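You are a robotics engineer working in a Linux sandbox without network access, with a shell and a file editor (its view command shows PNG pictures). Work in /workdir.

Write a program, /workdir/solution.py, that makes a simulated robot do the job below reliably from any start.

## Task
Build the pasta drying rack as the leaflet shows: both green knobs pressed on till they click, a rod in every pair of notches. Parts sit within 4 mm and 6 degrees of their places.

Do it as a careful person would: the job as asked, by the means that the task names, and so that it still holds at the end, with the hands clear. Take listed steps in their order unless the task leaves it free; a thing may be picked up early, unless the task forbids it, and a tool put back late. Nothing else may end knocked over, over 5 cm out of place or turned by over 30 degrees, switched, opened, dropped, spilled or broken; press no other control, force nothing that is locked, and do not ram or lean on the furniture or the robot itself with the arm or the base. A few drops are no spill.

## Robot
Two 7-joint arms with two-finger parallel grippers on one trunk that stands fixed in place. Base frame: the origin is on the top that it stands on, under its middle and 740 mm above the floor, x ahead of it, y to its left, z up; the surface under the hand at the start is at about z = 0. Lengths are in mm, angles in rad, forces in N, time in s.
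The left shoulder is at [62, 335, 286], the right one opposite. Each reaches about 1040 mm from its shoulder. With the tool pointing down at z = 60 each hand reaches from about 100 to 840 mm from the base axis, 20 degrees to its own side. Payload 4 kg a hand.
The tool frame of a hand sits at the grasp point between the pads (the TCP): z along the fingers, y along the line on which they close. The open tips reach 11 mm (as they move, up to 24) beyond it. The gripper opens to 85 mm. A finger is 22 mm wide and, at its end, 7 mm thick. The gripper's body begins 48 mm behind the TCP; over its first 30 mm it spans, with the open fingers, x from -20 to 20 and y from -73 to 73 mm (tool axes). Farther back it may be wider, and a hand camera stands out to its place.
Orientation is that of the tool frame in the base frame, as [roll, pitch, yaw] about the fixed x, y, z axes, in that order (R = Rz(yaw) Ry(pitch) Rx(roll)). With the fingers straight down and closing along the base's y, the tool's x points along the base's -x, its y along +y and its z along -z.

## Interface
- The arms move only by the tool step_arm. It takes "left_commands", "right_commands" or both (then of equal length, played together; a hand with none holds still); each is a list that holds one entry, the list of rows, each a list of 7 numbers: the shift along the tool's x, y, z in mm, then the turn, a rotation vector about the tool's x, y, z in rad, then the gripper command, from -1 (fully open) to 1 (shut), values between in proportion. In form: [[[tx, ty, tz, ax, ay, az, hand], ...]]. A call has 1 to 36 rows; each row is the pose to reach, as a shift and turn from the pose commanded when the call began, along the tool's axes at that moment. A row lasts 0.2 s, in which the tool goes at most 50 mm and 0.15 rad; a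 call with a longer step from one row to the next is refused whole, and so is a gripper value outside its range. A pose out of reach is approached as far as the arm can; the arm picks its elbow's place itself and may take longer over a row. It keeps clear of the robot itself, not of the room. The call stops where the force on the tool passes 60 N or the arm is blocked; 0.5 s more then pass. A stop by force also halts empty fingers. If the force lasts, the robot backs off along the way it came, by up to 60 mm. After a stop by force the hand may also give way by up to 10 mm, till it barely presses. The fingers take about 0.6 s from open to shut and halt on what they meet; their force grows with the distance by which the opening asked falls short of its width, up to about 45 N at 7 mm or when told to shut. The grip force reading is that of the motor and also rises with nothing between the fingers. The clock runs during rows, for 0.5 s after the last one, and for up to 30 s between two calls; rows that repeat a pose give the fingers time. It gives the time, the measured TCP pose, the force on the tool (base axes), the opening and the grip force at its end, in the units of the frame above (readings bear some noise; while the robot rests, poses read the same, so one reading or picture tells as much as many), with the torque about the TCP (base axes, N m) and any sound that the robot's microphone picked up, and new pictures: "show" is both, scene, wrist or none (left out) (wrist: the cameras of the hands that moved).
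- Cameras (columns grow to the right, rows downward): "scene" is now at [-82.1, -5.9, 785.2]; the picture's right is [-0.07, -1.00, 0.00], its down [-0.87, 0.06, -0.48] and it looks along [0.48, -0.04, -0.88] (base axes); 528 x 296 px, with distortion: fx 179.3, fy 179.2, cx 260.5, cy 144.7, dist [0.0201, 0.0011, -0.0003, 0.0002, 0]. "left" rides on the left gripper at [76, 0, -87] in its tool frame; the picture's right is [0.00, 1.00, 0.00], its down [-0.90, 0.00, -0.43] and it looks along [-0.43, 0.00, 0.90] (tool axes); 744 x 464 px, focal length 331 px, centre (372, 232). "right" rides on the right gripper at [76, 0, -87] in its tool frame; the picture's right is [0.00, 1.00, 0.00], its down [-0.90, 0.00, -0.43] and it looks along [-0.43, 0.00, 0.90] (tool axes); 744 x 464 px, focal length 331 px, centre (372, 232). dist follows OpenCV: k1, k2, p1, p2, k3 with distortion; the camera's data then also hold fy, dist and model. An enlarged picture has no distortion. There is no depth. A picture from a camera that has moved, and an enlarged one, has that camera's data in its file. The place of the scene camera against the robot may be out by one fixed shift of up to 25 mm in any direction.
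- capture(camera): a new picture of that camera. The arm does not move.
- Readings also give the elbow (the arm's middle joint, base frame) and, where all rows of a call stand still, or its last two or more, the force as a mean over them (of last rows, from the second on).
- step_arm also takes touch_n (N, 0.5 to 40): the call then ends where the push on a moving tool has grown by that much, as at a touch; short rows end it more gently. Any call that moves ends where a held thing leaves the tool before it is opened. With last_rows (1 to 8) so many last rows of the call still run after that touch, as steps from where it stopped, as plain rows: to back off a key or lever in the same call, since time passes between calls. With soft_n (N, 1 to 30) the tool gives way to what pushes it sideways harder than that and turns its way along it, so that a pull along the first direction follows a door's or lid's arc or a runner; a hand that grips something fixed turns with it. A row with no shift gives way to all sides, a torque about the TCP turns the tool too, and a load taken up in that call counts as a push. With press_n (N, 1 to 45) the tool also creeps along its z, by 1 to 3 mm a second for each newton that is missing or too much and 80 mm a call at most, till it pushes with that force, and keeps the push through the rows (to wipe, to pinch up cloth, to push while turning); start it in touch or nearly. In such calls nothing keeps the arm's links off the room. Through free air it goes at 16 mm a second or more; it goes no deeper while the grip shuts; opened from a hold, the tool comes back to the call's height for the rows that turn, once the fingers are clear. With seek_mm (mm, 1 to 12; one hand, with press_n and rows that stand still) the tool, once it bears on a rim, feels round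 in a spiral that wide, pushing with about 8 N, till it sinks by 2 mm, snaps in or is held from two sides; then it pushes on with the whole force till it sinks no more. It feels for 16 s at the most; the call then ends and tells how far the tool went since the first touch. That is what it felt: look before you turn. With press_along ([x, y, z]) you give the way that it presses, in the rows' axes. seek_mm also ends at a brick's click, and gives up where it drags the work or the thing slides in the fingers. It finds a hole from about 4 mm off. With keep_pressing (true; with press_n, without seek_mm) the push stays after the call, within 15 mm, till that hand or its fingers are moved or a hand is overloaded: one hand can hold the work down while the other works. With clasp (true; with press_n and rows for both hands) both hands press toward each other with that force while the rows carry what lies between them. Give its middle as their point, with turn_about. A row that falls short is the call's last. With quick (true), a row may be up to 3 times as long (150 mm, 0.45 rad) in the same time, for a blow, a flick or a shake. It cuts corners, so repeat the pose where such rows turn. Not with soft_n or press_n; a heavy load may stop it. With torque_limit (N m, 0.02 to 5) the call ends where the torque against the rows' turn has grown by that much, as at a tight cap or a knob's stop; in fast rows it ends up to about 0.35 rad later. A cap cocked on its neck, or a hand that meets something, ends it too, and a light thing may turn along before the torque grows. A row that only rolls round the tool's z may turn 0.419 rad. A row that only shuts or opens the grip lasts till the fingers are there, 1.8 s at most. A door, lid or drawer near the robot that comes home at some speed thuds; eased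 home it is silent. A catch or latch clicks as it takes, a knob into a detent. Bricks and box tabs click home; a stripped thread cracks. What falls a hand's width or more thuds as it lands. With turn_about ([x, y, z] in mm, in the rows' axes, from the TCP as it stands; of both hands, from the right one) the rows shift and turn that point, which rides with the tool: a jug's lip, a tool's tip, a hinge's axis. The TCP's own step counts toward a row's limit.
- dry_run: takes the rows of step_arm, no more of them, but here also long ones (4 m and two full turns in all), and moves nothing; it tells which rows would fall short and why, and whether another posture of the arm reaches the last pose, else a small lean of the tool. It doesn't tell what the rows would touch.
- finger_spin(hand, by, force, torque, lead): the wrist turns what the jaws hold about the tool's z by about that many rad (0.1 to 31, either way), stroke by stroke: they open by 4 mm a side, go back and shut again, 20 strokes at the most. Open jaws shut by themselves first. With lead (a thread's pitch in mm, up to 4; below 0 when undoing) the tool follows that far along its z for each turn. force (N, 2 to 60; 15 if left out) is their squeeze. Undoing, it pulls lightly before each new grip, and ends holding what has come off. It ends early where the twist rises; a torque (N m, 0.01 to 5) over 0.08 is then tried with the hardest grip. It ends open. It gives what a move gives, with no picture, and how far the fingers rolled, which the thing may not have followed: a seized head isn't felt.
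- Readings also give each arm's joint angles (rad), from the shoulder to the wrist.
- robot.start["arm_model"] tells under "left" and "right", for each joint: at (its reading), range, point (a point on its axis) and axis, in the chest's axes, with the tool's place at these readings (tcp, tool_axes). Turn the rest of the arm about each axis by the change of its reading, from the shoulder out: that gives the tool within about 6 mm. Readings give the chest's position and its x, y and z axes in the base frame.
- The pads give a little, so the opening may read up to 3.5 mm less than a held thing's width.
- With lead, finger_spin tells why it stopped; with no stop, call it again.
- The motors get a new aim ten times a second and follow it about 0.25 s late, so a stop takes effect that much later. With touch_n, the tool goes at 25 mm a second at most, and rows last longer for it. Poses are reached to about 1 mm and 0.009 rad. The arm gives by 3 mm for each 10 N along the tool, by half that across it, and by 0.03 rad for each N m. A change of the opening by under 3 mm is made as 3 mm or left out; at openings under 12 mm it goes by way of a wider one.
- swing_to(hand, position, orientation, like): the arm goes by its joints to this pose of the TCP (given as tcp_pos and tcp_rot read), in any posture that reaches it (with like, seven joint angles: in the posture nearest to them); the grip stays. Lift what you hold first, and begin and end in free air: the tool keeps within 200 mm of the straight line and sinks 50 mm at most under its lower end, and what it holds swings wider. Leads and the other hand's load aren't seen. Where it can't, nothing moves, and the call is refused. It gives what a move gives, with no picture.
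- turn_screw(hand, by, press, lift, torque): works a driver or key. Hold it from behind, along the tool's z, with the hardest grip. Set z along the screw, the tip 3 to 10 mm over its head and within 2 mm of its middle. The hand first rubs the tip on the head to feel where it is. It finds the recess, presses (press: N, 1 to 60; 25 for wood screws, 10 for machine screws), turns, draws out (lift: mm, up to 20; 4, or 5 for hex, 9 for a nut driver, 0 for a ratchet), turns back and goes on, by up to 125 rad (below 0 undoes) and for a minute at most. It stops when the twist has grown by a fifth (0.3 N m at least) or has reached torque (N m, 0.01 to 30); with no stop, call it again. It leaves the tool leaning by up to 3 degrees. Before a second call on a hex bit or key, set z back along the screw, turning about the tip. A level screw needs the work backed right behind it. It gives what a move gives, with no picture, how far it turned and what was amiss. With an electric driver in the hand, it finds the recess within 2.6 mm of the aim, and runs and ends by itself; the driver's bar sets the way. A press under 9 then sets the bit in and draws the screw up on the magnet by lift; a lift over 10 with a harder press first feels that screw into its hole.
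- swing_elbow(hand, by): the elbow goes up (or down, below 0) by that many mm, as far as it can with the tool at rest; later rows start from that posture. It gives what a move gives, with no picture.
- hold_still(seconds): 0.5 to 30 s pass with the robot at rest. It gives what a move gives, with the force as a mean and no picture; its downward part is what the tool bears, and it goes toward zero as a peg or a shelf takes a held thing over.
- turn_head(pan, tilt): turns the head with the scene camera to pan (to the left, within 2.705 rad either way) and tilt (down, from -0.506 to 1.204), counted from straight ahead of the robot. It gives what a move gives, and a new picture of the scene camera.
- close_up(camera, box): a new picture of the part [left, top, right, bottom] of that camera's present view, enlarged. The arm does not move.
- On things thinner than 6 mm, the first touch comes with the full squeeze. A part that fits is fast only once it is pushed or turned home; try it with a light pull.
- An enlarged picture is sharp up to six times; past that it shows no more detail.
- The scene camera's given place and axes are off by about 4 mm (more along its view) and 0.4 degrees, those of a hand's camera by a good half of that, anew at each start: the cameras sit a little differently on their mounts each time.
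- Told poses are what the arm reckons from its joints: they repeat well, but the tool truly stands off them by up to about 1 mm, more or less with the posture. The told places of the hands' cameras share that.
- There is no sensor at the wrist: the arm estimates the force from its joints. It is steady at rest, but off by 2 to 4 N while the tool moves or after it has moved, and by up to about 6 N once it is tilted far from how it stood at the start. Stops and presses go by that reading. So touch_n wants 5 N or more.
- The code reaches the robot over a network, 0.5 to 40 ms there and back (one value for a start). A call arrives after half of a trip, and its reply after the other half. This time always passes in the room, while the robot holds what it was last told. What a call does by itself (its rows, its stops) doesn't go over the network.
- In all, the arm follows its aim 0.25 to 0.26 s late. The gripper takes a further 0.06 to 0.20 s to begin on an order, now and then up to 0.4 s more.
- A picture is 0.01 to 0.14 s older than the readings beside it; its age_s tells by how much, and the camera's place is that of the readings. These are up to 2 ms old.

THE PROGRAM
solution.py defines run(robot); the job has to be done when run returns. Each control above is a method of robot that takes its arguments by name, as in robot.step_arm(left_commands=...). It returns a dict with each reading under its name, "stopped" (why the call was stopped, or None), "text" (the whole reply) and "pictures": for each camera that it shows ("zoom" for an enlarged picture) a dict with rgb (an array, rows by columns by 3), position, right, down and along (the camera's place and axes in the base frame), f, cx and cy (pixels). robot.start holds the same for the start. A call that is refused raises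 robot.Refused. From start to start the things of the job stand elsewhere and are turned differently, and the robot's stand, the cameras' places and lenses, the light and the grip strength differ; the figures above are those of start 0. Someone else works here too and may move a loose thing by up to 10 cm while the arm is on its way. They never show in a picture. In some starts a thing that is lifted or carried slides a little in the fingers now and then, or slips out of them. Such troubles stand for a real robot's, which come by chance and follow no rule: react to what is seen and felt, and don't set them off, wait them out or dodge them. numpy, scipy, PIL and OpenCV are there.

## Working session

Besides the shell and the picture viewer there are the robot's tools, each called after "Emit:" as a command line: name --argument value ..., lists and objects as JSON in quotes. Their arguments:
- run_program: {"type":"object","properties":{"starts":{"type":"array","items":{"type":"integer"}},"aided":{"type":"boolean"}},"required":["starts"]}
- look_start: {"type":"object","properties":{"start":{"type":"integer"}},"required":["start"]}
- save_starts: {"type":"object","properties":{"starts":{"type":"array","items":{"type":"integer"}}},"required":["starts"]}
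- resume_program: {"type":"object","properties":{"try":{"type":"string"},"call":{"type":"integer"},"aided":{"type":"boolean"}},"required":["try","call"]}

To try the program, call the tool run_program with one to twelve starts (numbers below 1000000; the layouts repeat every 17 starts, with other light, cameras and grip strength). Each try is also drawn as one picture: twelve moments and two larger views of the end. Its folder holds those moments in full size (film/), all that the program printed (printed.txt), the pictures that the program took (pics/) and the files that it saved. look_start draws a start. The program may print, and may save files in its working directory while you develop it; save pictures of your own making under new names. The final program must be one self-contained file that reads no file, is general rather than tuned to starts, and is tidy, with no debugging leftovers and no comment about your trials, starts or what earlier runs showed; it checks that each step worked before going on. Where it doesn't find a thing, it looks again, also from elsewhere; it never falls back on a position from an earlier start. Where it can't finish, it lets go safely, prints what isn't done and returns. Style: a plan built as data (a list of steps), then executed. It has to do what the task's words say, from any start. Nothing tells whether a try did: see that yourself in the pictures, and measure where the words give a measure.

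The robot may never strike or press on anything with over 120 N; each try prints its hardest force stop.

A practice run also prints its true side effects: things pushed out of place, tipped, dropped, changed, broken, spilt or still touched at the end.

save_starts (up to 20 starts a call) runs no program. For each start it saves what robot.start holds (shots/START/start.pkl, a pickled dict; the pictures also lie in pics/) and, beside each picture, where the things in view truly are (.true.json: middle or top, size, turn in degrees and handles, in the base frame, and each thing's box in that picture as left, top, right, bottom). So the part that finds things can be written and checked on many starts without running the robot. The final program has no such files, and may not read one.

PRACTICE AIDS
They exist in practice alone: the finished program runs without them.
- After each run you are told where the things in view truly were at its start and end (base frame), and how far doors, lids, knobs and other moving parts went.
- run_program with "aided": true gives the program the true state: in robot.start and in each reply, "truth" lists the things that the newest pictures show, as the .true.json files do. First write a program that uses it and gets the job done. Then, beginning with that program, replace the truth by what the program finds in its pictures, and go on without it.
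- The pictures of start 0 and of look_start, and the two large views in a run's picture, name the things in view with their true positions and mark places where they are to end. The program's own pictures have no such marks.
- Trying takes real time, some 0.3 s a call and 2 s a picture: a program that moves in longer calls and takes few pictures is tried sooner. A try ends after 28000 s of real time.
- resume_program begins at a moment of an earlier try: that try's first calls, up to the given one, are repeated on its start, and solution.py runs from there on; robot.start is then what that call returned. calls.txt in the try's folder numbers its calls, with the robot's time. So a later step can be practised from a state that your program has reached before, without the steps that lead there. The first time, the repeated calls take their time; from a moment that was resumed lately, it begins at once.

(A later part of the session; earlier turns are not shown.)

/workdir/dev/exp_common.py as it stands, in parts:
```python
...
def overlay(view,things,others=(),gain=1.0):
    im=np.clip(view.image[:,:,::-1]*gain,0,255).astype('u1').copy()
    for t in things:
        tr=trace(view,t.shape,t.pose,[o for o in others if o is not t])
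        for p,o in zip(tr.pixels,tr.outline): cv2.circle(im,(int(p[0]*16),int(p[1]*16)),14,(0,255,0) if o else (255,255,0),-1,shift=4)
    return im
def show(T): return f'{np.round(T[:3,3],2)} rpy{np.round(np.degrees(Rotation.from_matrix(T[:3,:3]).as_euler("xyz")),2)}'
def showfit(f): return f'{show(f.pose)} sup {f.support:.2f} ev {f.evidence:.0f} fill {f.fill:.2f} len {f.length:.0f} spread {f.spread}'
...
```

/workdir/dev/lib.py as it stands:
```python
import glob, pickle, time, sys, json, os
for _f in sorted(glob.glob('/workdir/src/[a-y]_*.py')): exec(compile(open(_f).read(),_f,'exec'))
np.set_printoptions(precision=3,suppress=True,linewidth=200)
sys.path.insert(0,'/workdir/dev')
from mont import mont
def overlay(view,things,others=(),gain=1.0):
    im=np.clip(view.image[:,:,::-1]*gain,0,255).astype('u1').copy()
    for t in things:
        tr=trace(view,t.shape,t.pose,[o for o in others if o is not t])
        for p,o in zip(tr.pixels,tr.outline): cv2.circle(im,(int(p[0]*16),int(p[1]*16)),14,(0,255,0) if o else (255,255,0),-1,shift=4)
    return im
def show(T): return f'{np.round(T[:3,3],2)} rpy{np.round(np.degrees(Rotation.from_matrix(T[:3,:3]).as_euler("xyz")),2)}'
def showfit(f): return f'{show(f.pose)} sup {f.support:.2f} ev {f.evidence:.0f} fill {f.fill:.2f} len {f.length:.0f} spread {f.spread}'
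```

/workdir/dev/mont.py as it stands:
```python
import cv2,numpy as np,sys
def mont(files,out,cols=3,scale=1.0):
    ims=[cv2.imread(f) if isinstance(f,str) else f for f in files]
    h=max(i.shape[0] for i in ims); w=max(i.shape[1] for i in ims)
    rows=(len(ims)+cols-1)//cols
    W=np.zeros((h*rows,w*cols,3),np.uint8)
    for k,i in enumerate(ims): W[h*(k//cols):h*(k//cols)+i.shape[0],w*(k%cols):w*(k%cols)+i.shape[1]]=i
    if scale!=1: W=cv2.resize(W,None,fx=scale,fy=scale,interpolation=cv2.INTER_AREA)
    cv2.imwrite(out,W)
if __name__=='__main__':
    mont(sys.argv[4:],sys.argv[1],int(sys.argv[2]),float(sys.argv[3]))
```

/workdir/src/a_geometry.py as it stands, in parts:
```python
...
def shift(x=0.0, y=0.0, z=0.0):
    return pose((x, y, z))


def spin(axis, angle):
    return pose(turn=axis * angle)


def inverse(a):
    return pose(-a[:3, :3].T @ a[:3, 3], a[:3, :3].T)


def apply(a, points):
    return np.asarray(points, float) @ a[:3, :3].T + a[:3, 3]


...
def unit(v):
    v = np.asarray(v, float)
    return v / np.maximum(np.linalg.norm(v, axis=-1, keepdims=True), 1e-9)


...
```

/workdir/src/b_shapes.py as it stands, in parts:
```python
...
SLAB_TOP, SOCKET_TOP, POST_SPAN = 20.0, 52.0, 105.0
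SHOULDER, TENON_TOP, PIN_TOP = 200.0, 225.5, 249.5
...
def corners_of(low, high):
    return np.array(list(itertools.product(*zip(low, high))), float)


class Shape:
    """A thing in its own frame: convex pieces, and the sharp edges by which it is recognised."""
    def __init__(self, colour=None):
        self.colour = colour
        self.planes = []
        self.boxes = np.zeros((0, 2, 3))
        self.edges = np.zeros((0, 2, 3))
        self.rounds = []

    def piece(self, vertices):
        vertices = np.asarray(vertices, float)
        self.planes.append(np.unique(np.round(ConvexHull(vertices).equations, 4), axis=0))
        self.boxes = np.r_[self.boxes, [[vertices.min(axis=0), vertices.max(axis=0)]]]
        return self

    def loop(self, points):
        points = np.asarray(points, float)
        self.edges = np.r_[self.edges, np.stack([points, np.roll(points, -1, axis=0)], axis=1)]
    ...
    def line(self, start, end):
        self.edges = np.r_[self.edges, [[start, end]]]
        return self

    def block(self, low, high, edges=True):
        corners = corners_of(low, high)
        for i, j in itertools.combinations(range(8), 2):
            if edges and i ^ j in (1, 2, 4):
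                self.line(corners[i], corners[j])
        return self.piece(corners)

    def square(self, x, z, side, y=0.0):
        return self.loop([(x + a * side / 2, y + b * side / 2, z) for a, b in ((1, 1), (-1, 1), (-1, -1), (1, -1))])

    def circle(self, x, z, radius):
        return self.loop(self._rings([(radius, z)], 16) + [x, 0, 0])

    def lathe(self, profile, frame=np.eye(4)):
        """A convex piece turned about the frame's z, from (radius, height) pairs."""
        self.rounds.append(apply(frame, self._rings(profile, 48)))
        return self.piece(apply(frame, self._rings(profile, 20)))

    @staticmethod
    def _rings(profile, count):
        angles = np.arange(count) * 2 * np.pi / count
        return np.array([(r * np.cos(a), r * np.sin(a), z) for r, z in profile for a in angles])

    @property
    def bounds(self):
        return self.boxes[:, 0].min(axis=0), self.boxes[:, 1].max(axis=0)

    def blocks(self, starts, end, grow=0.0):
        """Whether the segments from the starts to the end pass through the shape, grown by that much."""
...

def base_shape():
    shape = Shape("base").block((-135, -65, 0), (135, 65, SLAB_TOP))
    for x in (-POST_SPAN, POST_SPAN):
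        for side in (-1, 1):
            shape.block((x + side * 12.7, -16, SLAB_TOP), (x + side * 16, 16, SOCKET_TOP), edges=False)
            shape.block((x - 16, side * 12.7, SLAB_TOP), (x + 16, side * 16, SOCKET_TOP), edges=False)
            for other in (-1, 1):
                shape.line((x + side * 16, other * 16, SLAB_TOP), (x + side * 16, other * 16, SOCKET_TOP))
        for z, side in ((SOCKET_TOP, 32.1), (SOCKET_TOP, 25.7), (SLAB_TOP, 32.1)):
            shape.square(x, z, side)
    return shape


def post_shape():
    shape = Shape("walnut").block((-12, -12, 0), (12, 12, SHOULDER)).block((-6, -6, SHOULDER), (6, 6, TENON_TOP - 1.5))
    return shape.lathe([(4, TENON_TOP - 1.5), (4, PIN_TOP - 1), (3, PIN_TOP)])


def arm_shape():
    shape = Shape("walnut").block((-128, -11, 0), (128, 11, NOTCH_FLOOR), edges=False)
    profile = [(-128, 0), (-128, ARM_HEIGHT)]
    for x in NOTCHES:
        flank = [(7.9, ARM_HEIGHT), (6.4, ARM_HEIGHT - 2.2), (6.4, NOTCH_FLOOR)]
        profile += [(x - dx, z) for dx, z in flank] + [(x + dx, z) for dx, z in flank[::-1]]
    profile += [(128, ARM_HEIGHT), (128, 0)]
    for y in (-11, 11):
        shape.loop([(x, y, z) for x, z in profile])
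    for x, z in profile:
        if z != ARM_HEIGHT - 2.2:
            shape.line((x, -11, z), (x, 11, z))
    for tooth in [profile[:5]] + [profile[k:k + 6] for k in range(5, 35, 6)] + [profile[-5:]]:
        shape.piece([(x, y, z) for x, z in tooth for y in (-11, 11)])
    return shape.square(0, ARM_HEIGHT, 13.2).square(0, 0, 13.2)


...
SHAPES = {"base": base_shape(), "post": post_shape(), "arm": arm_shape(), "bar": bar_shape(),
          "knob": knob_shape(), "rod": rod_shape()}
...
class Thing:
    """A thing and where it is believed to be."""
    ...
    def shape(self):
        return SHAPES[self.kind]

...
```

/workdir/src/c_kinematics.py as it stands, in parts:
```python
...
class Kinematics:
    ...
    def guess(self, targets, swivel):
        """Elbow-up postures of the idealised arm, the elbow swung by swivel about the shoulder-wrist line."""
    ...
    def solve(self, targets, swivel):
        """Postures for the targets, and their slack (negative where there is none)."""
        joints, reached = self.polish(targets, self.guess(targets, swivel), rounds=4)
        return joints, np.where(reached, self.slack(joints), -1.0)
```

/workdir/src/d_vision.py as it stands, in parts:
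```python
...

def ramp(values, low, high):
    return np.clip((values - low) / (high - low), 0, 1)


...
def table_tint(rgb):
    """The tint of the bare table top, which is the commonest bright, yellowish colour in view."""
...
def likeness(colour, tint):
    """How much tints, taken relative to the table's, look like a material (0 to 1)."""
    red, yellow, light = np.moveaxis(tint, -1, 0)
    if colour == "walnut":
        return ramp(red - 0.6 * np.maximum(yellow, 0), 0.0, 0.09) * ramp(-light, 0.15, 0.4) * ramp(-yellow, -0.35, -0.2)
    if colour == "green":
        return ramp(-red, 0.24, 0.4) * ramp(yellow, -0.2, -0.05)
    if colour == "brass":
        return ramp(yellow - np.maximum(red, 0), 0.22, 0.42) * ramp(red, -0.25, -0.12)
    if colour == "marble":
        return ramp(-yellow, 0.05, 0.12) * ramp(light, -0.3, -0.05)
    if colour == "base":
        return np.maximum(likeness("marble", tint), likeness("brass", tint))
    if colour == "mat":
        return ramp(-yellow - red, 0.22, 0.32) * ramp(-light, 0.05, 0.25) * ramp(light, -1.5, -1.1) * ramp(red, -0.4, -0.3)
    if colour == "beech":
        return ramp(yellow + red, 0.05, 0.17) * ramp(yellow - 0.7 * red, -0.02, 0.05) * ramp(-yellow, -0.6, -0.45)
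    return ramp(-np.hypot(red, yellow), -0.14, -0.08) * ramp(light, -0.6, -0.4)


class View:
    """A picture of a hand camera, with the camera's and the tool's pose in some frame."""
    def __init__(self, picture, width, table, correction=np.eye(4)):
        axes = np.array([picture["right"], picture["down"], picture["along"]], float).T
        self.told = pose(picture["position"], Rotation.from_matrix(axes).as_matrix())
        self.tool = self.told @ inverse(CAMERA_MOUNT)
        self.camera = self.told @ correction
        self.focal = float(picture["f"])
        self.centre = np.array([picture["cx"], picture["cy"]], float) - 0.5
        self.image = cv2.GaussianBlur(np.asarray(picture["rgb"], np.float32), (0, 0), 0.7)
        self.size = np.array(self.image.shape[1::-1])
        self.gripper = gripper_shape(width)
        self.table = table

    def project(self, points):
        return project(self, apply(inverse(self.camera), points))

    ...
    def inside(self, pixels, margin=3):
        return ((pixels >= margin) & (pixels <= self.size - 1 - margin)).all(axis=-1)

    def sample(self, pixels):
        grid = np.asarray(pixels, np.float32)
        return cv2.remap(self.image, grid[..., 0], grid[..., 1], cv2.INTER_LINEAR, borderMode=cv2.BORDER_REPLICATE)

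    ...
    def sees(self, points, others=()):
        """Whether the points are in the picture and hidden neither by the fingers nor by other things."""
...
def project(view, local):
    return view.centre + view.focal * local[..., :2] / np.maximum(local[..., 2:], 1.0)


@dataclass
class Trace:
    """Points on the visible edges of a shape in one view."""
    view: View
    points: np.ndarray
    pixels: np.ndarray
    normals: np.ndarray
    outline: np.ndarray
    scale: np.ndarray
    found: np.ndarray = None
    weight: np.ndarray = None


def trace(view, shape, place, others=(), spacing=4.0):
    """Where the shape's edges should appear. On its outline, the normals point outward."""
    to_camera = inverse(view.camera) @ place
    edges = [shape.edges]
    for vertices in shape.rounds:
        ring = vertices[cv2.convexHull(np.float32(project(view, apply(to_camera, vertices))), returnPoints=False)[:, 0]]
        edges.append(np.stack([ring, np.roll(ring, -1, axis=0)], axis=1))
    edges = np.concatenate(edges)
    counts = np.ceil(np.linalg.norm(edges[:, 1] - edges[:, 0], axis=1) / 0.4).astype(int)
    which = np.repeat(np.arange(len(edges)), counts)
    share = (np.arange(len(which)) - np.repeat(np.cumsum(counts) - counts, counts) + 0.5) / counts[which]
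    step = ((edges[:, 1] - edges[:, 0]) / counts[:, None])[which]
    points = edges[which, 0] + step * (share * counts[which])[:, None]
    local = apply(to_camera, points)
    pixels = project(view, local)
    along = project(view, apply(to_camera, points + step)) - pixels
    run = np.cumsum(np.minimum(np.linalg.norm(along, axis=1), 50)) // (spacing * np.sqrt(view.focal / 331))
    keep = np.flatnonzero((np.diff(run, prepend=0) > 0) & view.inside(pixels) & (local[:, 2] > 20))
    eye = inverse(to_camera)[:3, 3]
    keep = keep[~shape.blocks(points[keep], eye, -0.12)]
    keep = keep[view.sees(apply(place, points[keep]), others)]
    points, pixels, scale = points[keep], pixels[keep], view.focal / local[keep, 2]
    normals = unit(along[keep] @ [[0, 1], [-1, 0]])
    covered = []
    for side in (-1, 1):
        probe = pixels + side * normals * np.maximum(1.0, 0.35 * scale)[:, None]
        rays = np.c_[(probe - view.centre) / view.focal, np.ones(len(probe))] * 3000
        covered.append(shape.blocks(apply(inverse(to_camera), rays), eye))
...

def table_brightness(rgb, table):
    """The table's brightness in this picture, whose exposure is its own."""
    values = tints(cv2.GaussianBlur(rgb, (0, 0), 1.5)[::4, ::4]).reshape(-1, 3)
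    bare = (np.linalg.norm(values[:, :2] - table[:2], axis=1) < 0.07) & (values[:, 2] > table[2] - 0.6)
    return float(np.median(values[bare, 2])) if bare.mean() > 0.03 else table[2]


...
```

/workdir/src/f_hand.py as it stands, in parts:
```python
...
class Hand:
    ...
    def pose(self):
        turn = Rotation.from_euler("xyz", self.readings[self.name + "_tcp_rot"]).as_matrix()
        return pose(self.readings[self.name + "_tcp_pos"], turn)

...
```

Emit:
run_program --starts '[0]'

```text
start 0: the program ran to its end; ended at 105 s after 70 calls; force stops 0; side effects: none; picture: runs/005_start0/film.png
truly, at the start (base frame, mm): marble rack base middle [307.0, -72.0, 26.0], turned -85.0 degrees; rack post middle [436.0, 384.0, 133.0], turned -85.0 degrees; notched arm middle [204.0, 275.0, 21.0], turned -154.0 degrees; rack post middle [443.0, 310.0, 133.0], turned -85.0 degrees; notched arm middle [290.0, 276.0, 21.0], turned 5.0 degrees; tie bar middle [347.0, 281.0, 14.0], turned -85.0 degrees; drying rod middle [235.0, -394.0, 26.0], turned 180.0 degrees; drying rod middle [275.0, -394.0, 26.0], turned 180.0 degrees; drying rod middle [315.0, -394.0, 26.0], turned 180.0 degrees; drying rod middle [355.0, -394.0, 26.0], turned 180.0 degrees; drying rod middle [395.0, -394.0, 26.0], turned 180.0 degrees; drying rod middle [435.0, -394.0, 26.0], turned 180.0 degrees; green knob middle [467.0, 38.0, 13.0], turned 34.0 degrees; green knob middle [498.0, 186.0, 21.0], turned 74.0 degrees; drying rack leaflet middle [631.0, -83.0, 133.0], turned -90.0 degrees; rod board middle [359.0, -394.0, 13.0], turned -90.0 degrees
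truly, at the end (base frame, mm): marble rack base middle [307.0, -72.0, 26.0], turned -85.0 degrees; rack post middle [332.0, -307.0, 39.0], turned 95.0 degrees; notched arm middle [204.0, 275.0, 21.0], turned -154.0 degrees; rack post middle [297.0, 32.0, 147.0], turned -85.0 degrees; notched arm middle [290.0, 276.0, 21.0], turned 5.0 degrees; tie bar middle [347.0, 281.0, 14.0], turned -85.0 degrees; drying rod middle [235.0, -394.0, 26.0], turned 180.0 degrees; drying rod middle [275.0, -394.0, 26.0], turned 180.0 degrees; drying rod middle [314.0, -395.0, 26.0], turned 0.0 degrees; drying rod middle [355.0, -394.0, 26.0], turned 180.0 degrees; drying rod middle [395.0, -394.0, 26.0], turned 180.0 degrees; drying rod middle [435.0, -394.0, 26.0], turned 180.0 degrees; green knob middle [467.0, 38.0, 13.0], turned 34.0 degrees; green knob middle [498.0, 186.0, 21.0], turned 74.0 degrees; rod board middle [360.0, -394.0, 13.0], turned -90.0 degrees; drying rack leaflet middle [631.0, -83.0, 133.0], turned -90.0 degrees
sup 0.90 ev 691 fill 0.70 len 772 spread [0.07  0.119 0.284 0.002 0.002 0.001]
rel [-2.96  1.47 44.06] rpy[ 0.16 -0.11 -0.31]
   rel [ 0.89 -1.22 37.17] rpy[-0.29 -0.05  0.11]
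   rel [-0.29  0.85 36.77] rpy[ 0.23 -0.16  0.11]
   rel [-0.03 -1.05 37.27] rpy[-0.24  0.01  0.11]
held [ 316.07 -173.96   57.32] rpy[-0.49  0.2  94.85] sup 0.96 ev 357 fill 0.82 len 299 spread [0.175 0.05  0.27  0.    0.001 0.006] grip [ -0.81  -0.15 210.54] rpy[ 179.89    0.14 -179.54]
base [306.33 -69.72  -0.52] rpy[  0.12  -0.22 -85.15] sup 0.88 ev 663 fill 0.69 len 776 spread [0.069 0.118 0.282 0.002 0.002 0.001]
rel [ 0.09 -1.01 37.43] rpy[-0.36 -0.03 -0.01]
   rel [-0.47  1.09 37.57] rpy[ 0.1   0.16 -0.11]
   rel [-0.89 -0.37 35.97] rpy[ 0.1   0.16 -0.11]
   rel [ 1.18  0.16 36.98] rpy[-0.02 -0.36 -0.11]
before: t=81.4 stop=None [ 314.6 -173.8  267.4] rpy[-179.97   -0.    -84.8 ] F=[-0.6  0.7 -1.1] M=[0.07, -0.12, -0.13] w=24.0 gf=44.8 []
insert: t=82.7 stop=stopped in row 1 (left hand): the force on the tool changed by as much as was asked; the commanded pose now lies on the row's line, as far along as the tool got [ 314.5 -174.7  263.6] rpy[-179.97    0.11  -84.8 ] F=[-0.5  0.5  0.4] M=[-0.11, -0.01, 0.08] w=24.0 gf=45.2 ["stopped in row 1 (left hand): the force on the tool changed by as much as was asked; the commanded pose now lies on the row's line, as far along as the tool got"]
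   rel [ 0.73  0.35 33.18] rpy[-0.02 -0.47 -0.11]
seek: t=99.8 stop=None [ 314.8 -175.3  262.6] rpy[-179.56   -0.8   -83.42] F=[1.6 0.7 7.6] M=[-0.46, -0.03, -0.2] w=24.0 gf=44.9 ['the left tool went since the first touch: [0.2, -0.8, -0.8]']
   rel [-3.2  -1.44 32.17] rpy[-0.43  0.44  1.27]
insert: t=100.9 stop=stopped in row 1 (left hand): the force on the tool changed by as much as was asked; the commanded pose now lies on the row's line, as far along as the tool got [ 314.2 -174.5  262.7] rpy[-179.56   -0.52  -84.  ] F=[1.7 1.4 2.1] M=[-0.33, 0.26, -0.15] w=24.0 gf=44.7 ["stopped in row 1 (left hand): the force on the tool changed by as much as was asked; the commanded pose now lies on the row's line, as far along as the tool got"]
   rel [-1.32 -0.87 32.27] rpy[-0.42  0.15  0.69]
opened: t=102.2 stop=None [ 314.8 -173.6  262.6] rpy[-179.97   -0.4   -84.51] F=[1.2 0.9 2. ] M=[0.05, 0.17, -0.14] w=43.9 gf=0.0 []
placed [ 315.16 -174.28   19.92] rpy[ 0.05  0.28 94.61] sup 0.11 ev -278 fill 0.01 len 326 spread [0.49  0.438 0.681 0.002 0.003 0.02 ] rel [-0.    0.    0.03] rpy[ 0.18  0.06 -0.24]
```

```bash
cd /workdir; d=$(ls -d runs/* | tail -1); cat $d/printed.txt | cut -c1-330; ls $d
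```

```text
post [443.16 309.1    8.21] rpy[-0.18  0.2  95.18] sup 0.94 ev 420 fill 0.75 len 414 spread [0.342 0.098 0.321 0.001 0.004 0.004]
down: t=12.2 stop=None [441.8 309.5 215.4] rpy[179.91  -0.11 -84.8 ] F=[0.7 0.5 1.6] M=[-0.08, 0.02, -0.05] w=44.9 gf=0.1 []
closed: t=13.7 stop=None [442.5 309.7 215.8] rpy[-179.68   -0.17  -84.8 ] F=[0.8 1.2 0.7] M=[-0.19, 0.04, -0.16] w=24.0 gf=44.9 []
lifted: t=15.2 stop=None [442.2 309.3 285.7] rpy[-179.68   -0.17  -84.8 ] F=[ 0.8  1.4 -0.7] M=[-0.27, 0.1, 0.0] w=24.0 gf=44.9 []
held [297.94  33.55  64.39] rpy[-0.26 -0.07 94.91] sup 1.00 ev 349 fill 0.86 len 301 spread [0.182 0.036 0.22  0.    0.001 0.005] grip [ -0.71   0.2  210.81] rpy[ 179.98    0.14 -179.89]
base [306.64 -72.41  -0.14] rpy[  0.07  -0.09 -85.12] sup 0.92 ev 862 fill 0.74 len 662 spread [0.081 0.125 0.294 0.002 0.002 0.001]
rel [ 1.21 -0.43 44.71] rpy[-0.19 -0.17  0.03]
   rel [ 0.29 -0.8  36.8 ] rpy[-0.16 -0.23 -0.13]
   rel [-0.88 -0.15 37.3 ] rpy[-0.05  0.28  0.39]
   rel [-0.57  1.71 36.91] rpy[ 0.48  0.17 -0.07]
held [295.86  31.24  57.14] rpy[ 0.31  0.36 94.8 ] sup 0.97 ev 331 fill 0.84 len 305 spread [0.185 0.036 0.218 0.    0.001 0.005] grip [ -0.67   0.19 210.71] rpy[ 179.98    0.14 -179.79]
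base [306.52 -72.64  -0.12] rpy[  0.13  -0.16 -85.19] sup 0.89 ev 829 fill 0.73 len 668 spread [0.078 0.121 0.279 0.002 0.002 0.001]
rel [-0.75  1.8  37.56] rpy[ 0.43  0.2  -0.01]
   rel [ 1.03 -0.61 36.81] rpy[-0.1 -0.3 -0.1]
   rel [ 1.03 -0.61 36.91] rpy[-0.1 -0.3 -0.1]
   rel [-1.64  0.07 36.8 ] rpy[ 0.02  0.22 -0.1 ]
before: t=46.6 stop=None [297.4  31.7 267. ] rpy[-179.91   -0.52  -85.08] F=[ 0.9  2.5 -1.6] M=[-0.28, 0.0, 0.0] w=24.0 gf=45.3 []
insert: t=49.0 stop=stopped in row 2 (left hand): the force on the tool changed by as much as was asked; the commanded pose now lies on the row's line, as far along as the tool got [297.4  31.8 232.9] rpy[-179.91   -0.63  -84.63] F=[1.3 3.2 2.1] M=[-0.24, 0.17, 0.07] w=24.0 gf=45.0 ["stopped in row 2 (left hand): the force on th
   rel [-1.87  0.13  2.6 ] rpy[0.02 0.33 0.36]
opened: t=50.3 stop=None [297.4  31.7 232.9] rpy[-179.91   -0.63  -84.63] F=[1.3 2.5 1.6] M=[-0.34, 0.17, 0.07] w=43.9 gf=0.1 []
placed [297.44  31.92  20.91] rpy[-0.15  0.27 95.63] sup 0.94 ev 507 fill 0.81 len 280 spread [0.456 0.191 0.466 0.001 0.003 0.005] rel [-0.1   0.24  1.33] rpy[-0.02  0.11  0.82]
post [436.42 384.15   8.01] rpy[-0.17  0.16 95.16] sup 0.96 ev 471 fill 0.76 len 405 spread [0.274 0.088 0.303 0.001 0.003 0.004]
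down: t=63.6 stop=None [435.5 384.4 215.2] rpy[-179.91   -0.17  -84.8 ] F=[-0.1  1.3  2.4] M=[-0.15, -0.09, 0.01] w=43.9 gf=0.1 []
closed: t=65.1 stop=None [435.5 384.4 215.3] rpy[-179.91   -0.17  -84.8 ] F=[-0.1  1.4  2.7] M=[-0.18, -0.06, 0.01] w=24.0 gf=44.6 []
lifted: t=66.7 stop=None [435.8 384.4 285.3] rpy[-179.91   -0.17  -84.8 ] F=[ 0.2  3.3 -3.8] M=[-0.49, -0.07, -0.03] w=24.0 gf=44.5 []
held [ 314.03 -176.98   63.98] rpy[ 0.03  0.08 94.51] sup 0.94 ev 347 fill 0.84 len 296 spread [0.167 0.05  0.254 0.    0.001 0.006] grip [ -0.8   -0.11 210.42] rpy[ 179.9     0.15 -179.72]
base [306.59 -69.47  -0.43] rpy[  0.13  -0.19 -85.19] sup 0.90 ev 691 fill 0.70 len 772 spread [0.07  0.119 0.284 0.002 0.002 0.001]
rel [-2.96  1.47 44.06] rpy[ 0.16 -0.11 -0.31]
   rel [ 0.89 -1.22 37.17] rpy[-0.29 -0.05  0.11]
   rel [-0.29  0.85 36.77] rpy[ 0.23 -0.16  0.11]
   rel [-0.03 -1.05 37.27] rpy[-0.24  0.01  0.11]
held [ 316.07 -173.96   57.32] rpy[-0.49  0.2  94.85] sup 0.96 ev 357 fill 0.82 len 299 spread [0.175 0.05  0.27  0.    0.001 0.006] grip [ -0.81  -0.15 210.54] rpy[ 179.89    0.14 -179.54]
base [306.33 -69.72  -0.52] rpy[  0.12  -0.22 -85.15] sup 0.88 ev 663 fill 0.69 len 776 spread [0.069 0.118 0.282 0.002 0.002 0.001]
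rel [ 0.09 -1.01 37.43] rpy[-0.36 -0.03 -0.01]
   rel [-0.47  1.09 37.57] rpy[ 0.1   0.16 -0.11]
   rel [-0.89 -0.37 35.97] rpy[ 0.1   0.16 -0.11]
   rel [ 1.18  0.16 36.98] rpy[-0.02 -0.36 -0.11]
before: t=81.4 stop=None [ 314.6 -173.8  267.4] rpy[-179.97   -0.    -84.8 ] F=[-0.6  0.7 -1.1] M=[0.07, -0.12, -0.13] w=24.0 gf=44.8 []
insert: t=82.7 stop=stopped in row 1 (left hand): the force on the tool changed by as much as was asked; the commanded pose now lies on the row's line, as far along as the tool got [ 314.5 -174.7  263.6] rpy[-179.97    0.11  -84.8 ] F=[-0.5  0.5  0.4] M=[-0.11, -0.01, 0.08] w=24.0 gf=45.2 ["stopped in row 1 (left hand): the forc
   rel [ 0.73  0.35 33.18] rpy[-0.02 -0.47 -0.11]
seek: t=99.8 stop=None [ 314.8 -175.3  262.6] rpy[-179.56   -0.8   -83.42] F=[1.6 0.7 7.6] M=[-0.46, -0.03, -0.2] w=24.0 gf=44.9 ['the left tool went since the first touch: [0.2, -0.8, -0.8]']
   rel [-3.2  -1.44 32.17] rpy[-0.43  0.44  1.27]
insert: t=100.9 stop=stopped in row 1 (left hand): the force on the tool changed by as much as was asked; the commanded pose now lies on the row's line, as far along as the tool got [ 314.2 -174.5  262.7] rpy[-179.56   -0.52  -84.  ] F=[1.7 1.4 2.1] M=[-0.33, 0.26, -0.15] w=24.0 gf=44.7 ["stopped in row 1 (left hand): the force 
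   rel [-1.32 -0.87 32.27] rpy[-0.42  0.15  0.69]
opened: t=102.2 stop=None [ 314.8 -173.6  262.6] rpy[-179.97   -0.4   -84.51] F=[1.2 0.9 2. ] M=[0.05, 0.17, -0.14] w=43.9 gf=0.0 []
placed [ 315.16 -174.28   19.92] rpy[ 0.05  0.28 94.61] sup 0.11 ev -278 fill 0.01 len 326 spread [0.49  0.438 0.681 0.002 0.003 0.02 ] rel [-0.    0.    0.03] rpy[ 0.18  0.06 -0.24]
calls.txt
film
film.png
o001_post.png
o002_post.png
o003_hover.png
o004_hover.png
o005_hover.png
o006_hover.png
o007_side.png
o008_side.png
o009_placed.png
o010_placed.png
o011_post.png
o012_post.png
o013_hover.png
o014_hover.png
o015_hover.png
o016_hover.png
o017_placed.png
o018_placed.png
pics
printed.txt
solution.py
```

```bash
cd /workdir/runs/005_start0; python3 ../../dev/mont.py ../../pics/a.png 3 0.85 o005_hover.png o006_hover.png o008_side.png o015_hover.png o016_hover.png o010_placed.png
```

```text
(no output)
```

View /workdir/pics/a.png

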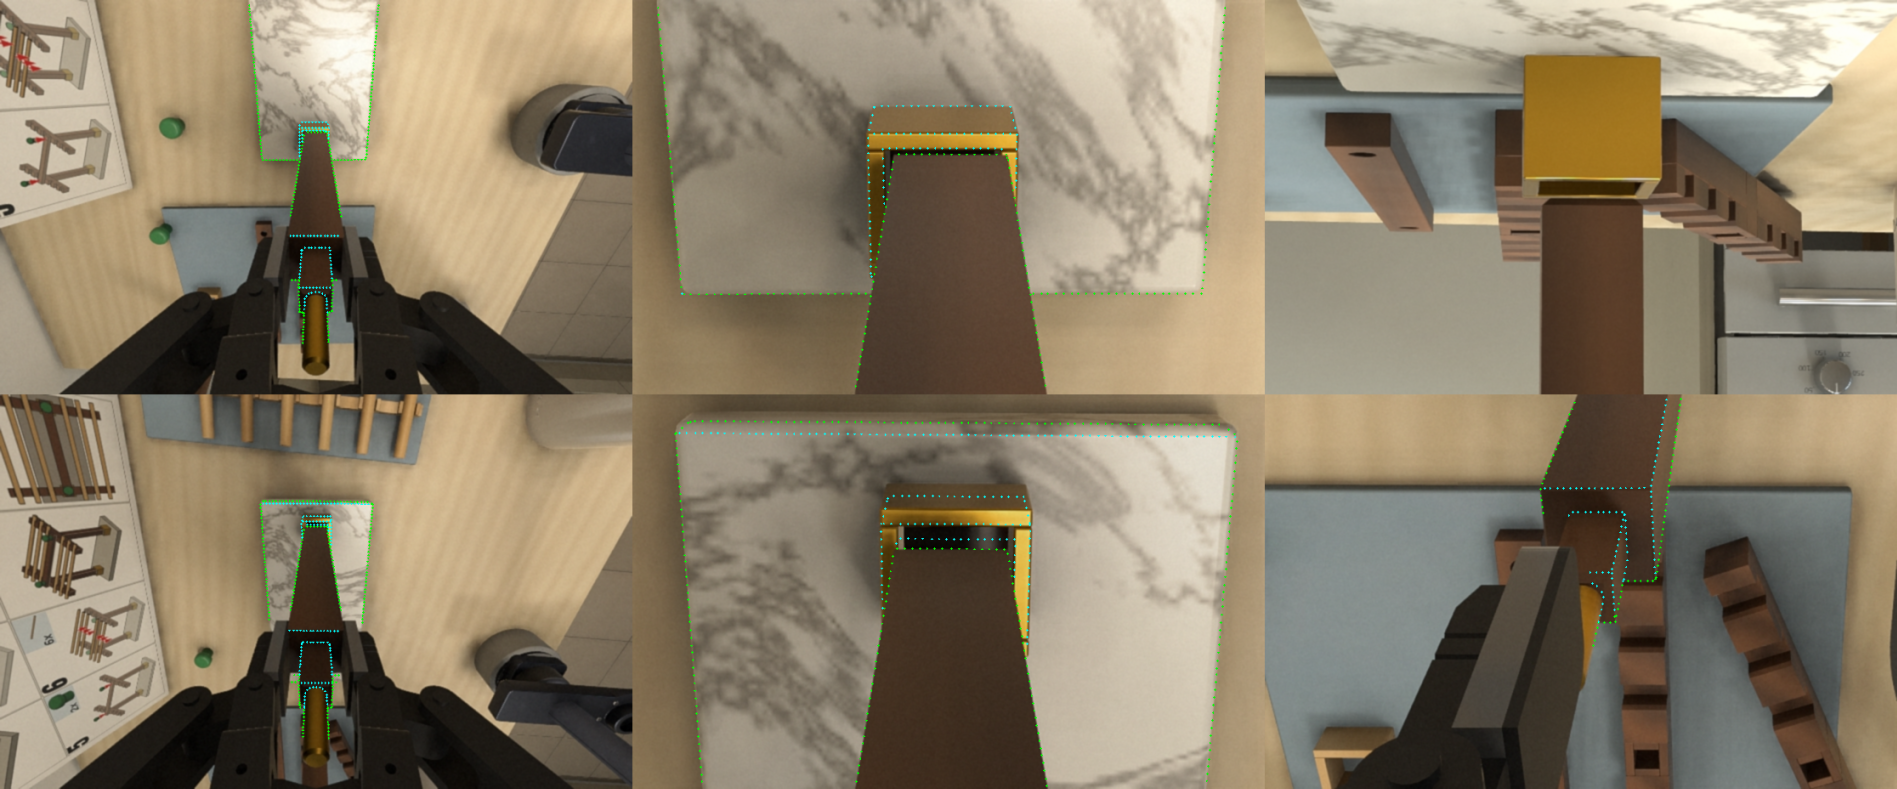

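```bash
cd /workdir; python3 - <<'EOF'
import re
s=open('src/b_shapes.py').read()
s=s.replace('''        self.rounds = []

''','''        self.rounds = []
        self.parts = [self]

    def joined(self, other):
        """A shape of two materials."""
        both = Shape()
        both.parts, both.planes, both.boxes = [self, other], self.planes + other.planes, np.r_[self.boxes, other.boxes]
        return both

''',1)
s=s.replace('''    @staticmethod
    def _rings''','''    def pillow(self, low, high, radius):
        """A block with rounded edges."""
        bulge = radius * unit([v for v in itertools.product((-1, -0.41, 0, 0.41, 1), repeat=3) if np.abs(v).max() == 1])
        self.rounds.append((corners_of(np.add(low, radius), np.subtract(high, radius))[:, None] + bulge).reshape(-1, 3))
        self.piece(corners_of(low, high))
        self.planes[-1] = np.array([[*n, -(self.rounds[-1] @ n).max()] for n in unit(
            [v for v in itertools.product((-1, 0, 1), repeat=3) if any(v)])])
        return self

    @staticmethod
    def _rings''',1)
a=s.index('def base_shape'); b=s.index('def arm_shape')
s=s[:a]+'''def base_shape():
    sockets = Shape("brass")
    for x in (-POST_SPAN, POST_SPAN):
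        for side in (-1, 1):
            sockets.block((x + side * 12.7, -16, SLAB_TOP), (x + side * 16, 16, SOCKET_TOP), edges=False)
            sockets.block((x - 16, side * 12.7, SLAB_TOP), (x + 16, side * 16, SOCKET_TOP), edges=False)
            for other in (-1, 1):
                sockets.line((x + side * 16, other * 16, SLAB_TOP), (x + side * 16, other * 16, SOCKET_TOP))
        for z, side in ((SOCKET_TOP, 32.1), (SOCKET_TOP, 25.6), (SLAB_TOP, 32.1)):
            sockets.square(x, z, side)
    return Shape("marble").pillow((-135, -65, 0), (135, 65, SLAB_TOP), 2.5).joined(sockets)


def post_shape():
    wood = Shape("walnut").block((-12, -12, 1.5), (12, 12, SHOULDER)).block((-6, -6, SHOULDER), (6, 6, TENON_TOP - 1.5))
    for half, z, narrow_z in ((12, 1.5, 0), (6, TENON_TOP - 1.5, TENON_TOP)):
        wood.piece(np.r_[corners_of((-half, -half, z), (half, half, z)),
                         corners_of((1.5 - half, 1.5 - half, narrow_z), (half - 1.5, half - 1.5, narrow_z))])
        wood.square(0, narrow_z, 2 * half - 3)
    return wood.joined(Shape("brass").lathe([(4, TENON_TOP), (4, PIN_TOP - 1), (3, PIN_TOP)]))


'''+s[b:]
open('src/b_shapes.py','w').write(s)

s=open('src/d_vision.py').read()
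s=s.replace('''    if colour == "base":
        return np.maximum(likeness("marble", tint), likeness("brass", tint))
''','')
a=s.index('@dataclass\nclass Trace'); b=s.index('def table_brightness')
s=s[:a]+'''@dataclass
class Trace:
    """Points on the visible edges of one material in one view, and the picture's edges near each."""
    view: View
    colour: str
    points: np.ndarray
    pixels: np.ndarray
    normals: np.ndarray
    outline: np.ndarray
    scale: np.ndarray
    offsets: np.ndarray = None
    strengths: np.ndarray = None


def trace(view, shape, place, others=()):
    """Where the shape's edges should appear, a Trace for each material. On an outline the normals point outward."""
    to_camera = inverse(view.camera) @ place
    back = inverse(to_camera)
    tracks = []
    for part in shape.parts:
        edges = [part.edges]
        for vertices in part.rounds:
            hull = cv2.convexHull(np.float32(project(view, apply(to_camera, vertices))), returnPoints=False)[:, 0]
            edges.append(np.stack([vertices[hull], vertices[np.roll(hull, -1)]], axis=1))
        edges = np.concatenate(edges)
        counts = np.maximum(np.linalg.norm(edges[:, 1] - edges[:, 0], axis=1) / 0.4, 1).astype(int)
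        which = np.repeat(np.arange(len(edges)), counts)
        step = ((edges[:, 1] - edges[:, 0]) / counts[:, None])[which]
        points = edges[which, 0] + step * (np.arange(len(which)) - (np.cumsum(counts) - counts)[which] + 0.5)[:, None]
        local = apply(to_camera, points)
        pixels = project(view, local)
        along = project(view, apply(to_camera, points + step)) - pixels
        run = np.cumsum(np.minimum(np.linalg.norm(along, axis=1), 50)) // (SPACING * view.coarseness)
        keep = np.flatnonzero((np.diff(run, prepend=0) > 0) & view.inside(pixels) & (local[:, 2] > 20))
        keep = keep[~shape.blocks(points[keep], back[:3, 3], -0.15)]
        keep = keep[view.sees(apply(place, points[keep]), others)]
        if len(keep) < 3:
            continue
        pixels, scale = pixels[keep], view.focal / local[keep, 2]
        normals = unit(along[keep] @ [[0, 1], [-1, 0]])
        covered = []
        for side in (-1, 1):
            probe = pixels + side * normals * np.maximum(1.0, 0.4 * scale)[:, None]
            rays = np.c_[(probe - view.centre) / view.focal, np.ones(len(probe))] * 3000
            covered.append(part.blocks(apply(back, rays), back[:3, 3]))
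        normals[covered[1] & ~covered[0]] *= -1
        tracks.append(Trace(view, part.colour, points[keep], pixels, normals, covered[0] != covered[1], scale))
    return tracks


def match(track, reach):
    """Notes the strongest edges of the picture within reach (mm) across each traced point."""
    view = track.view
    span = np.clip(reach * track.scale, 2.5, 50.0)[:, None]
    offsets = np.arange(-np.ceil(span.max()) - 2, np.ceil(span.max()) + 2.1, 0.5)
    grid = track.pixels[:, None] + offsets[None, :, None] * track.normals[:, None]
    sideways = (track.normals @ [[0, 1], [-1, 0]])[:, None] * view.coarseness
    profile = sum(view.sample(grid + k * sideways) for k in (-1.2, 0, 1.2)) / 3
    slope = np.linalg.norm(profile[:, 5:-3] - profile[:, 3:-5], axis=2)
    contrast = slope / (np.linalg.norm(profile[:, 4:-4], axis=2) + 40)
    like = view.like(track.colour, profile)
    border = np.maximum(like[:, :-8] - like[:, 8:], -0.3)
    offsets = offsets[4:-4]
    before, after = np.roll(slope, 1, axis=1), np.roll(slope, -1, axis=1)
    peak = (slope >= before) & (slope > after) & (np.abs(offsets) < span) & view.inside(grid[:, 4:-4], 1)
    strength = peak * ramp(contrast, 0.012, 0.06) * (1 + np.minimum(contrast, 0.3)) * np.where(
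        track.outline[:, None], 0.3 + 0.7 * border, 0.35)
    fine = np.clip(0.5 * (before - after) / np.minimum(before - 2 * slope + after, -1e-6), -1, 1)
    best = np.argsort(-strength, axis=1)[:, :5]
    track.offsets = np.take_along_axis(offsets + 0.5 * fine, best, axis=1)
    track.strengths = np.take_along_axis(strength, best, axis=1)
    return track


def settle(tracks, frames_of, values, sigma, reach, starts=1):
    """The values (prior: zero, within sigma) that best lay the tracks on the pictures' edges, and their spread.

    frames_of(values) gives each track's camera-from-shape pose. The search is begun at so many
    starts, spread over the reach, so that it isn't caught by a neighbouring parallel edge.
    """
    def across(guess):
        return np.concatenate([((project(t.view, apply(frame, t.points)) - t.pixels) * t.normals).sum(axis=1)
                               for t, frame in zip(tracks, frames_of(guess))])

    jac = np.stack([(across(values + step) - across(values - step)) / 0.002 for step in np.diag(sigma * 0.001)], axis=1)
    offsets, strengths, scale = (np.concatenate([getattr(t, name) for t in tracks]).astype(np.float32)
                                 for name in ("offsets", "strengths", "scale"))
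    noise = np.concatenate([np.full(len(t.points), 0.45 * t.view.coarseness) for t in tracks])
    share = np.concatenate([np.full(len(t.points), (1 + len(t.points) / 30) ** -0.5) for t in tracks])
    outer = (jac[:, :, None] * jac[:, None]).reshape(len(jac), -1)
    eye, here = np.eye(len(values)), values / sigma
    changes = np.random.default_rng(0).normal(size=(starts, len(values)))
    changes *= np.minimum(1.0, 0.6 * reach / np.percentile(np.abs(jac) / scale[:, None] + 1e-9, 97, axis=0))
    changes[0] = 0
    for factor in (0.45, 0.3, 0.2, 0.13, 0.08, 0.05, 0.05):
        width = np.maximum(factor * reach * scale, 1.3 * noise).astype(np.float32)
        miss = offsets - (changes @ jac.T).astype(np.float32)[..., None]
        pull = strengths / (1 + (miss / width[:, None]) ** 2) ** 2
        nearest = pull.argmax(axis=2)
        pull = pull.max(axis=2) * share
        weight = pull / noise**2
        normal = (weight @ outer).reshape(-1, *eye.shape) + eye
        wanted = offsets[np.arange(len(offsets)), nearest]
        changes = np.linalg.solve(normal, ((weight * wanted) @ jac - here)[..., None])[..., 0]
    best = np.argmax(pull.sum(axis=1) - 0.5 * ((here + changes) ** 2).sum(axis=1))
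    return values + changes[best] * sigma, sigma * np.sqrt(np.diag(np.linalg.inv(normal[best])))


def search_rounds(reach):
    """The reach (mm) and the number of starts of each round of a fit."""
    rounds = []
    while reach > 1.6:
        rounds.append((reach, 60))
        reach /= 2.2
    return rounds + [(1.5, 12), (0.8, 1)]


@dataclass
class Fit:
    """A fitted pose. support: the share of the outline found; evidence: edge found less edge missing (mm)."""
    pose: np.ndarray
    spread: np.ndarray = None
    support: float = 0.0
    evidence: float = 0.0
    fill: float = 0.0
    length: float = 0.0

    @property
    def good(self):
        return self.support > 0.65 and self.fill > 0.35 and self.length > 20


def fit(shape, start, views, sigma, reach, others=(), frame=None):
    """Fits the shape's pose to the views. sigma: how far it may shift and turn in the frame (default: at its middle)."""
    if frame is None:
        frame = start @ shift(*np.mean(shape.bounds, axis=0))
    sigma, inner = np.asarray(sigma, float), inverse(frame) @ start
    values, spread = np.zeros(6), sigma

    def placed(guess):
        return frame @ pose(guess[:3], guess[3:]) @ inner

    for width, starts in search_rounds(reach):
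        tracks = [match(t, width) for view in views for t in trace(view, shape, placed(values), others)]
        if not tracks:
            return Fit(start, sigma)
        backs = [inverse(t.view.camera) for t in tracks]
        values, spread = settle(tracks, lambda guess: np.array(backs) @ placed(guess), values, sigma, width, starts)
    return judge(shape, placed(values), views, others, spread)


def judge(shape, place, views, others=(), spread=None):
    """How well the views bear out that the shape is at this place."""
    columns = []
    for track in [match(t, 0.8) for view in views for t in trace(view, shape, place, others)]:
        near = np.abs(track.offsets) < np.maximum(1.1, 0.6 * track.scale)[:, None]
        inward = track.pixels - track.normals * np.maximum(2.0, 1.2 * track.scale)[:, None]
        columns.append(np.c_[(near & (track.strengths > 0.08)).any(axis=1), track.outline,
                             SPACING * track.view.coarseness / track.scale,
                             track.view.like(track.colour, track.view.sample(inward[None]))[0]])
    if not columns or not np.concatenate(columns)[:, 1].any():
        return Fit(place, spread)
    hits, outline, lengths, fills = np.concatenate(columns).T
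    outline = outline > 0
    return Fit(place, spread, float(hits[outline].mean()), float((lengths * (1.8 * hits - 0.8)).sum()),
               float(fills[outline].mean()), float(lengths[outline].sum()))


'''+s[b:]
s=s.replace('''        self.centre = np.array([picture''','''        self.coarseness = np.sqrt(self.focal / 331)
        self.centre = np.array([picture''')
s=s.replace('''

def ramp(''','''SPACING = 4.0


def ramp(''',1)
open('src/d_vision.py','w').write(s)
for f in ['dev/lib.py','dev/exp_common.py']:
    s=open(f).read()
    s=s.replace('''        tr=trace(view,t.shape,t.pose,[o for o in others if o is not t])
        for p,o''','''      for tr in trace(view,t.shape,t.pose,[o for o in others if o is not t]):
        for p,o''')
    open(f,'w').write(s)
EOF
cat >> dev/lib.py <<'EOF'
def loadpic(path):
    p=json.load(open(path[:-4]+'.json')); p['rgb']=cv2.imread(path)[:,:,::-1].copy(); return p
EOF
ls runs/005_start0/pics/*.png | tr '\n' ' '
cat > /tmp/t.py <<'EOF'
exec(open('dev/lib.py').read())
D='runs/003_start0/'
L=lambda n:pickle.load(open(D+n+'.pkl','rb'))
tab=table_tint(L('b0_left')['rgb']); print(tab)
C=pose((.5,-.43,-2.6),(.0013,0,.002))
V=lambda n:View(L(n),85,tab,C)
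out=[]
for kind,T,vs in [('base',shift(309,-70,0)@spin(Z,-1.5),['b0_left','b0_z1_zoom']),('knob',shift(469,36,0),['k0_left','k0_z0_zoom','k1_z0_zoom']),('arm',shift(293,272,8)@spin(Z,1.68),['a1_left']),('bar',shift(343,284,8)@spin(Z,1.68),['a1_left']),('post',shift(441,313,8)@spin(Z,.05),['p1_left','p0_left'])]:
    vs=[V(n) for n in vs]; t=time.time(); f=fit(SHAPES[kind],T,vs,[10,10,3,.01,.01,.1],8); print(kind,showfit(f),time.time()-t)
    out+=[overlay(v,[Thing(kind,f.pose)]) for v in vs]
fs=sorted(glob.glob('runs/005_start0/pics/0*.png')); fs=[f for f in fs if 'left' in f or 'zoom' in f]
vs=[View(loadpic(f),24,tab,C) for f in fs[-4:-2]]
rng=np.random.default_rng(1)
f=fit(SHAPES['post'],vs[0].tool@shift(0,0,210)@spin(X,np.pi)@spin(Z,np.pi),vs,[3,.7,3,.006,.05,.01],4,frame=vs[0].tool); post=Thing('post',f.pose); print(showfit(f))
for k in range(8):
    T=shift(307+rng.normal()*2,-72+rng.normal()*2,0)@spin(Z,np.radians(-85+rng.normal()*.5))
    t=time.time(); f=fit(SHAPES['base'],T,vs,[3,3,.7,.002,.002,.02],6,[post]); print(show(T),showfit(f),time.time()-t)
out[5]=overlay(vs[1],[Thing('base',f.pose),post],[post])
mont(out[:6],'pics/a.png',3,.85)
EOF
python3 /tmp/t.py
```

```text
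runs/005_start0/pics/000_left.png runs/005_start0/pics/000_right.png runs/005_start0/pics/000_scene.png runs/005_start0/pics/006_left.png runs/005_start0/pics/007_zoom.png runs/005_start0/pics/018_left.png runs/005_start0/pics/019_zoom.png runs/005_start0/pics/025_left.png runs/005_start0/pics/026_zoom.png runs/005_start0/pics/033_right.png runs/005_start0/pics/034_zoom.png runs/005_start0/pics/043_left.png runs/005_start0/pics/044_zoom.png runs/005_start0/pics/049_left.png runs/005_start0/pics/050_zoom.png runs/005_start0/pics/061_left.png runs/005_start0/pics/062_zoom.png runs/005_start0/pics/068_left.png runs/005_start0/pics/069_zoom.png runs/005_start0/pics/083_left.png runs/005_start0/pics/084_zoom.png [0.133 0.247 5.261]
base [306.33 -71.92   0.87] rpy[  0.16  -0.35 -85.21] sup 0.98 ev 1172 fill 0.67 len 832 spread [0.068 0.052 0.16  0.003 0.002 0.001] 0.11022043228149414
knob [466.63  38.27   0.39] rpy[ 0.39 -0.94 -2.3 ] sup 0.98 ev 307 fill 0.75 len 283 spread [0.057 0.034 0.059 0.004 0.005 0.049] 0.06187605857849121
arm [290.36 276.08   8.56] rpy[-0.68  0.06 95.11] sup 0.99 ev 1261 fill 0.94 len 633 spread [0.131 0.128 0.191 0.006 0.003 0.002] 0.0630958080291748
bar [352.44 284.46   1.95] rpy[-0.29 -0.01 95.18] sup 0.99 ev 732 fill 0.97 len 481 spread [0.608 0.745 0.854 0.008 0.009 0.007] 0.03302931785583496
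post [442.16 310.1    8.26] rpy[0.   0.06 5.55] sup 0.93 ev 758 fill 0.86 len 835 spread [0.135 0.109 0.107 0.001 0.001 0.008] 0.07637286186218262
[ 316.01 -173.97   55.99] rpy[-0.5   0.22 95.35] sup 0.98 ev 360 fill 0.92 len 325 spread [0.177 0.032 0.203 0.    0.001 0.005]
[307.69 -70.36   0.  ] rpy[  0.     0.   -84.83] [306.41 -72.42  -0.16] rpy[  0.01   0.04 -85.11] sup 0.98 ev 579 fill 0.29 len 508 spread [0.085 0.181 0.516 0.002 0.001 0.001] 0.05857563018798828
[304.39 -70.19   0.  ] rpy[  0.     0.   -84.78] [306.4  -72.42  -0.18] rpy[  0.01   0.04 -85.11] sup 0.98 ev 579 fill 0.29 len 508 spread [0.085 0.181 0.517 0.002 0.001 0.001] 0.05794668197631836
[305.93 -70.84   0.  ] rpy[  0.     0.   -84.82] [306.41 -72.42  -0.17] rpy[  0.01   0.04 -85.11] sup 0.98 ev 579 fill 0.29 len 508 spread [0.085 0.181 0.517 0.002 0.001 0.001] 0.05781888961791992
[307.59 -71.94   0.  ] rpy[  0.     0.   -84.73] [306.4  -72.41  -0.18] rpy[  0.01   0.04 -85.11] sup 0.98 ev 579 fill 0.29 len 508 spread [0.086 0.181 0.521 0.002 0.001 0.001] 0.05809211730957031
[305.53 -72.33   0.  ] rpy[  0.     0.   -85.24] [306.39 -72.42  -0.15] rpy[  0.01   0.03 -85.1 ] sup 0.98 ev 579 fill 0.29 len 507 spread [0.085 0.181 0.52  0.002 0.001 0.001] 0.0573580265045166
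[308.2  -71.92   0.  ] rpy[  0.     0.   -85.15] [306.41 -72.42  -0.16] rpy[  0.01   0.03 -85.11] sup 0.98 ev 579 fill 0.29 len 508 spread [0.085 0.181 0.52  0.002 0.001 0.001] 0.057575225830078125
[305.44 -72.51   0.  ] rpy[  0.   0. -85.] [306.39 -72.41  -0.19] rpy[  0.     0.04 -85.11] sup 0.98 ev 579 fill 0.29 len 509 spread [0.086 0.182 0.521 0.002 0.001 0.002] 0.057523488998413086
[306.45 -69.41   0.  ] rpy[  0.    0.  -84.5] [306.39 -72.42  -0.15] rpy[  0.01   0.03 -85.1 ] sup 0.98 ev 579 fill 0.29 len 507 spread [0.085 0.182 0.513 0.002 0.001 0.002] 0.05707597732543945
```

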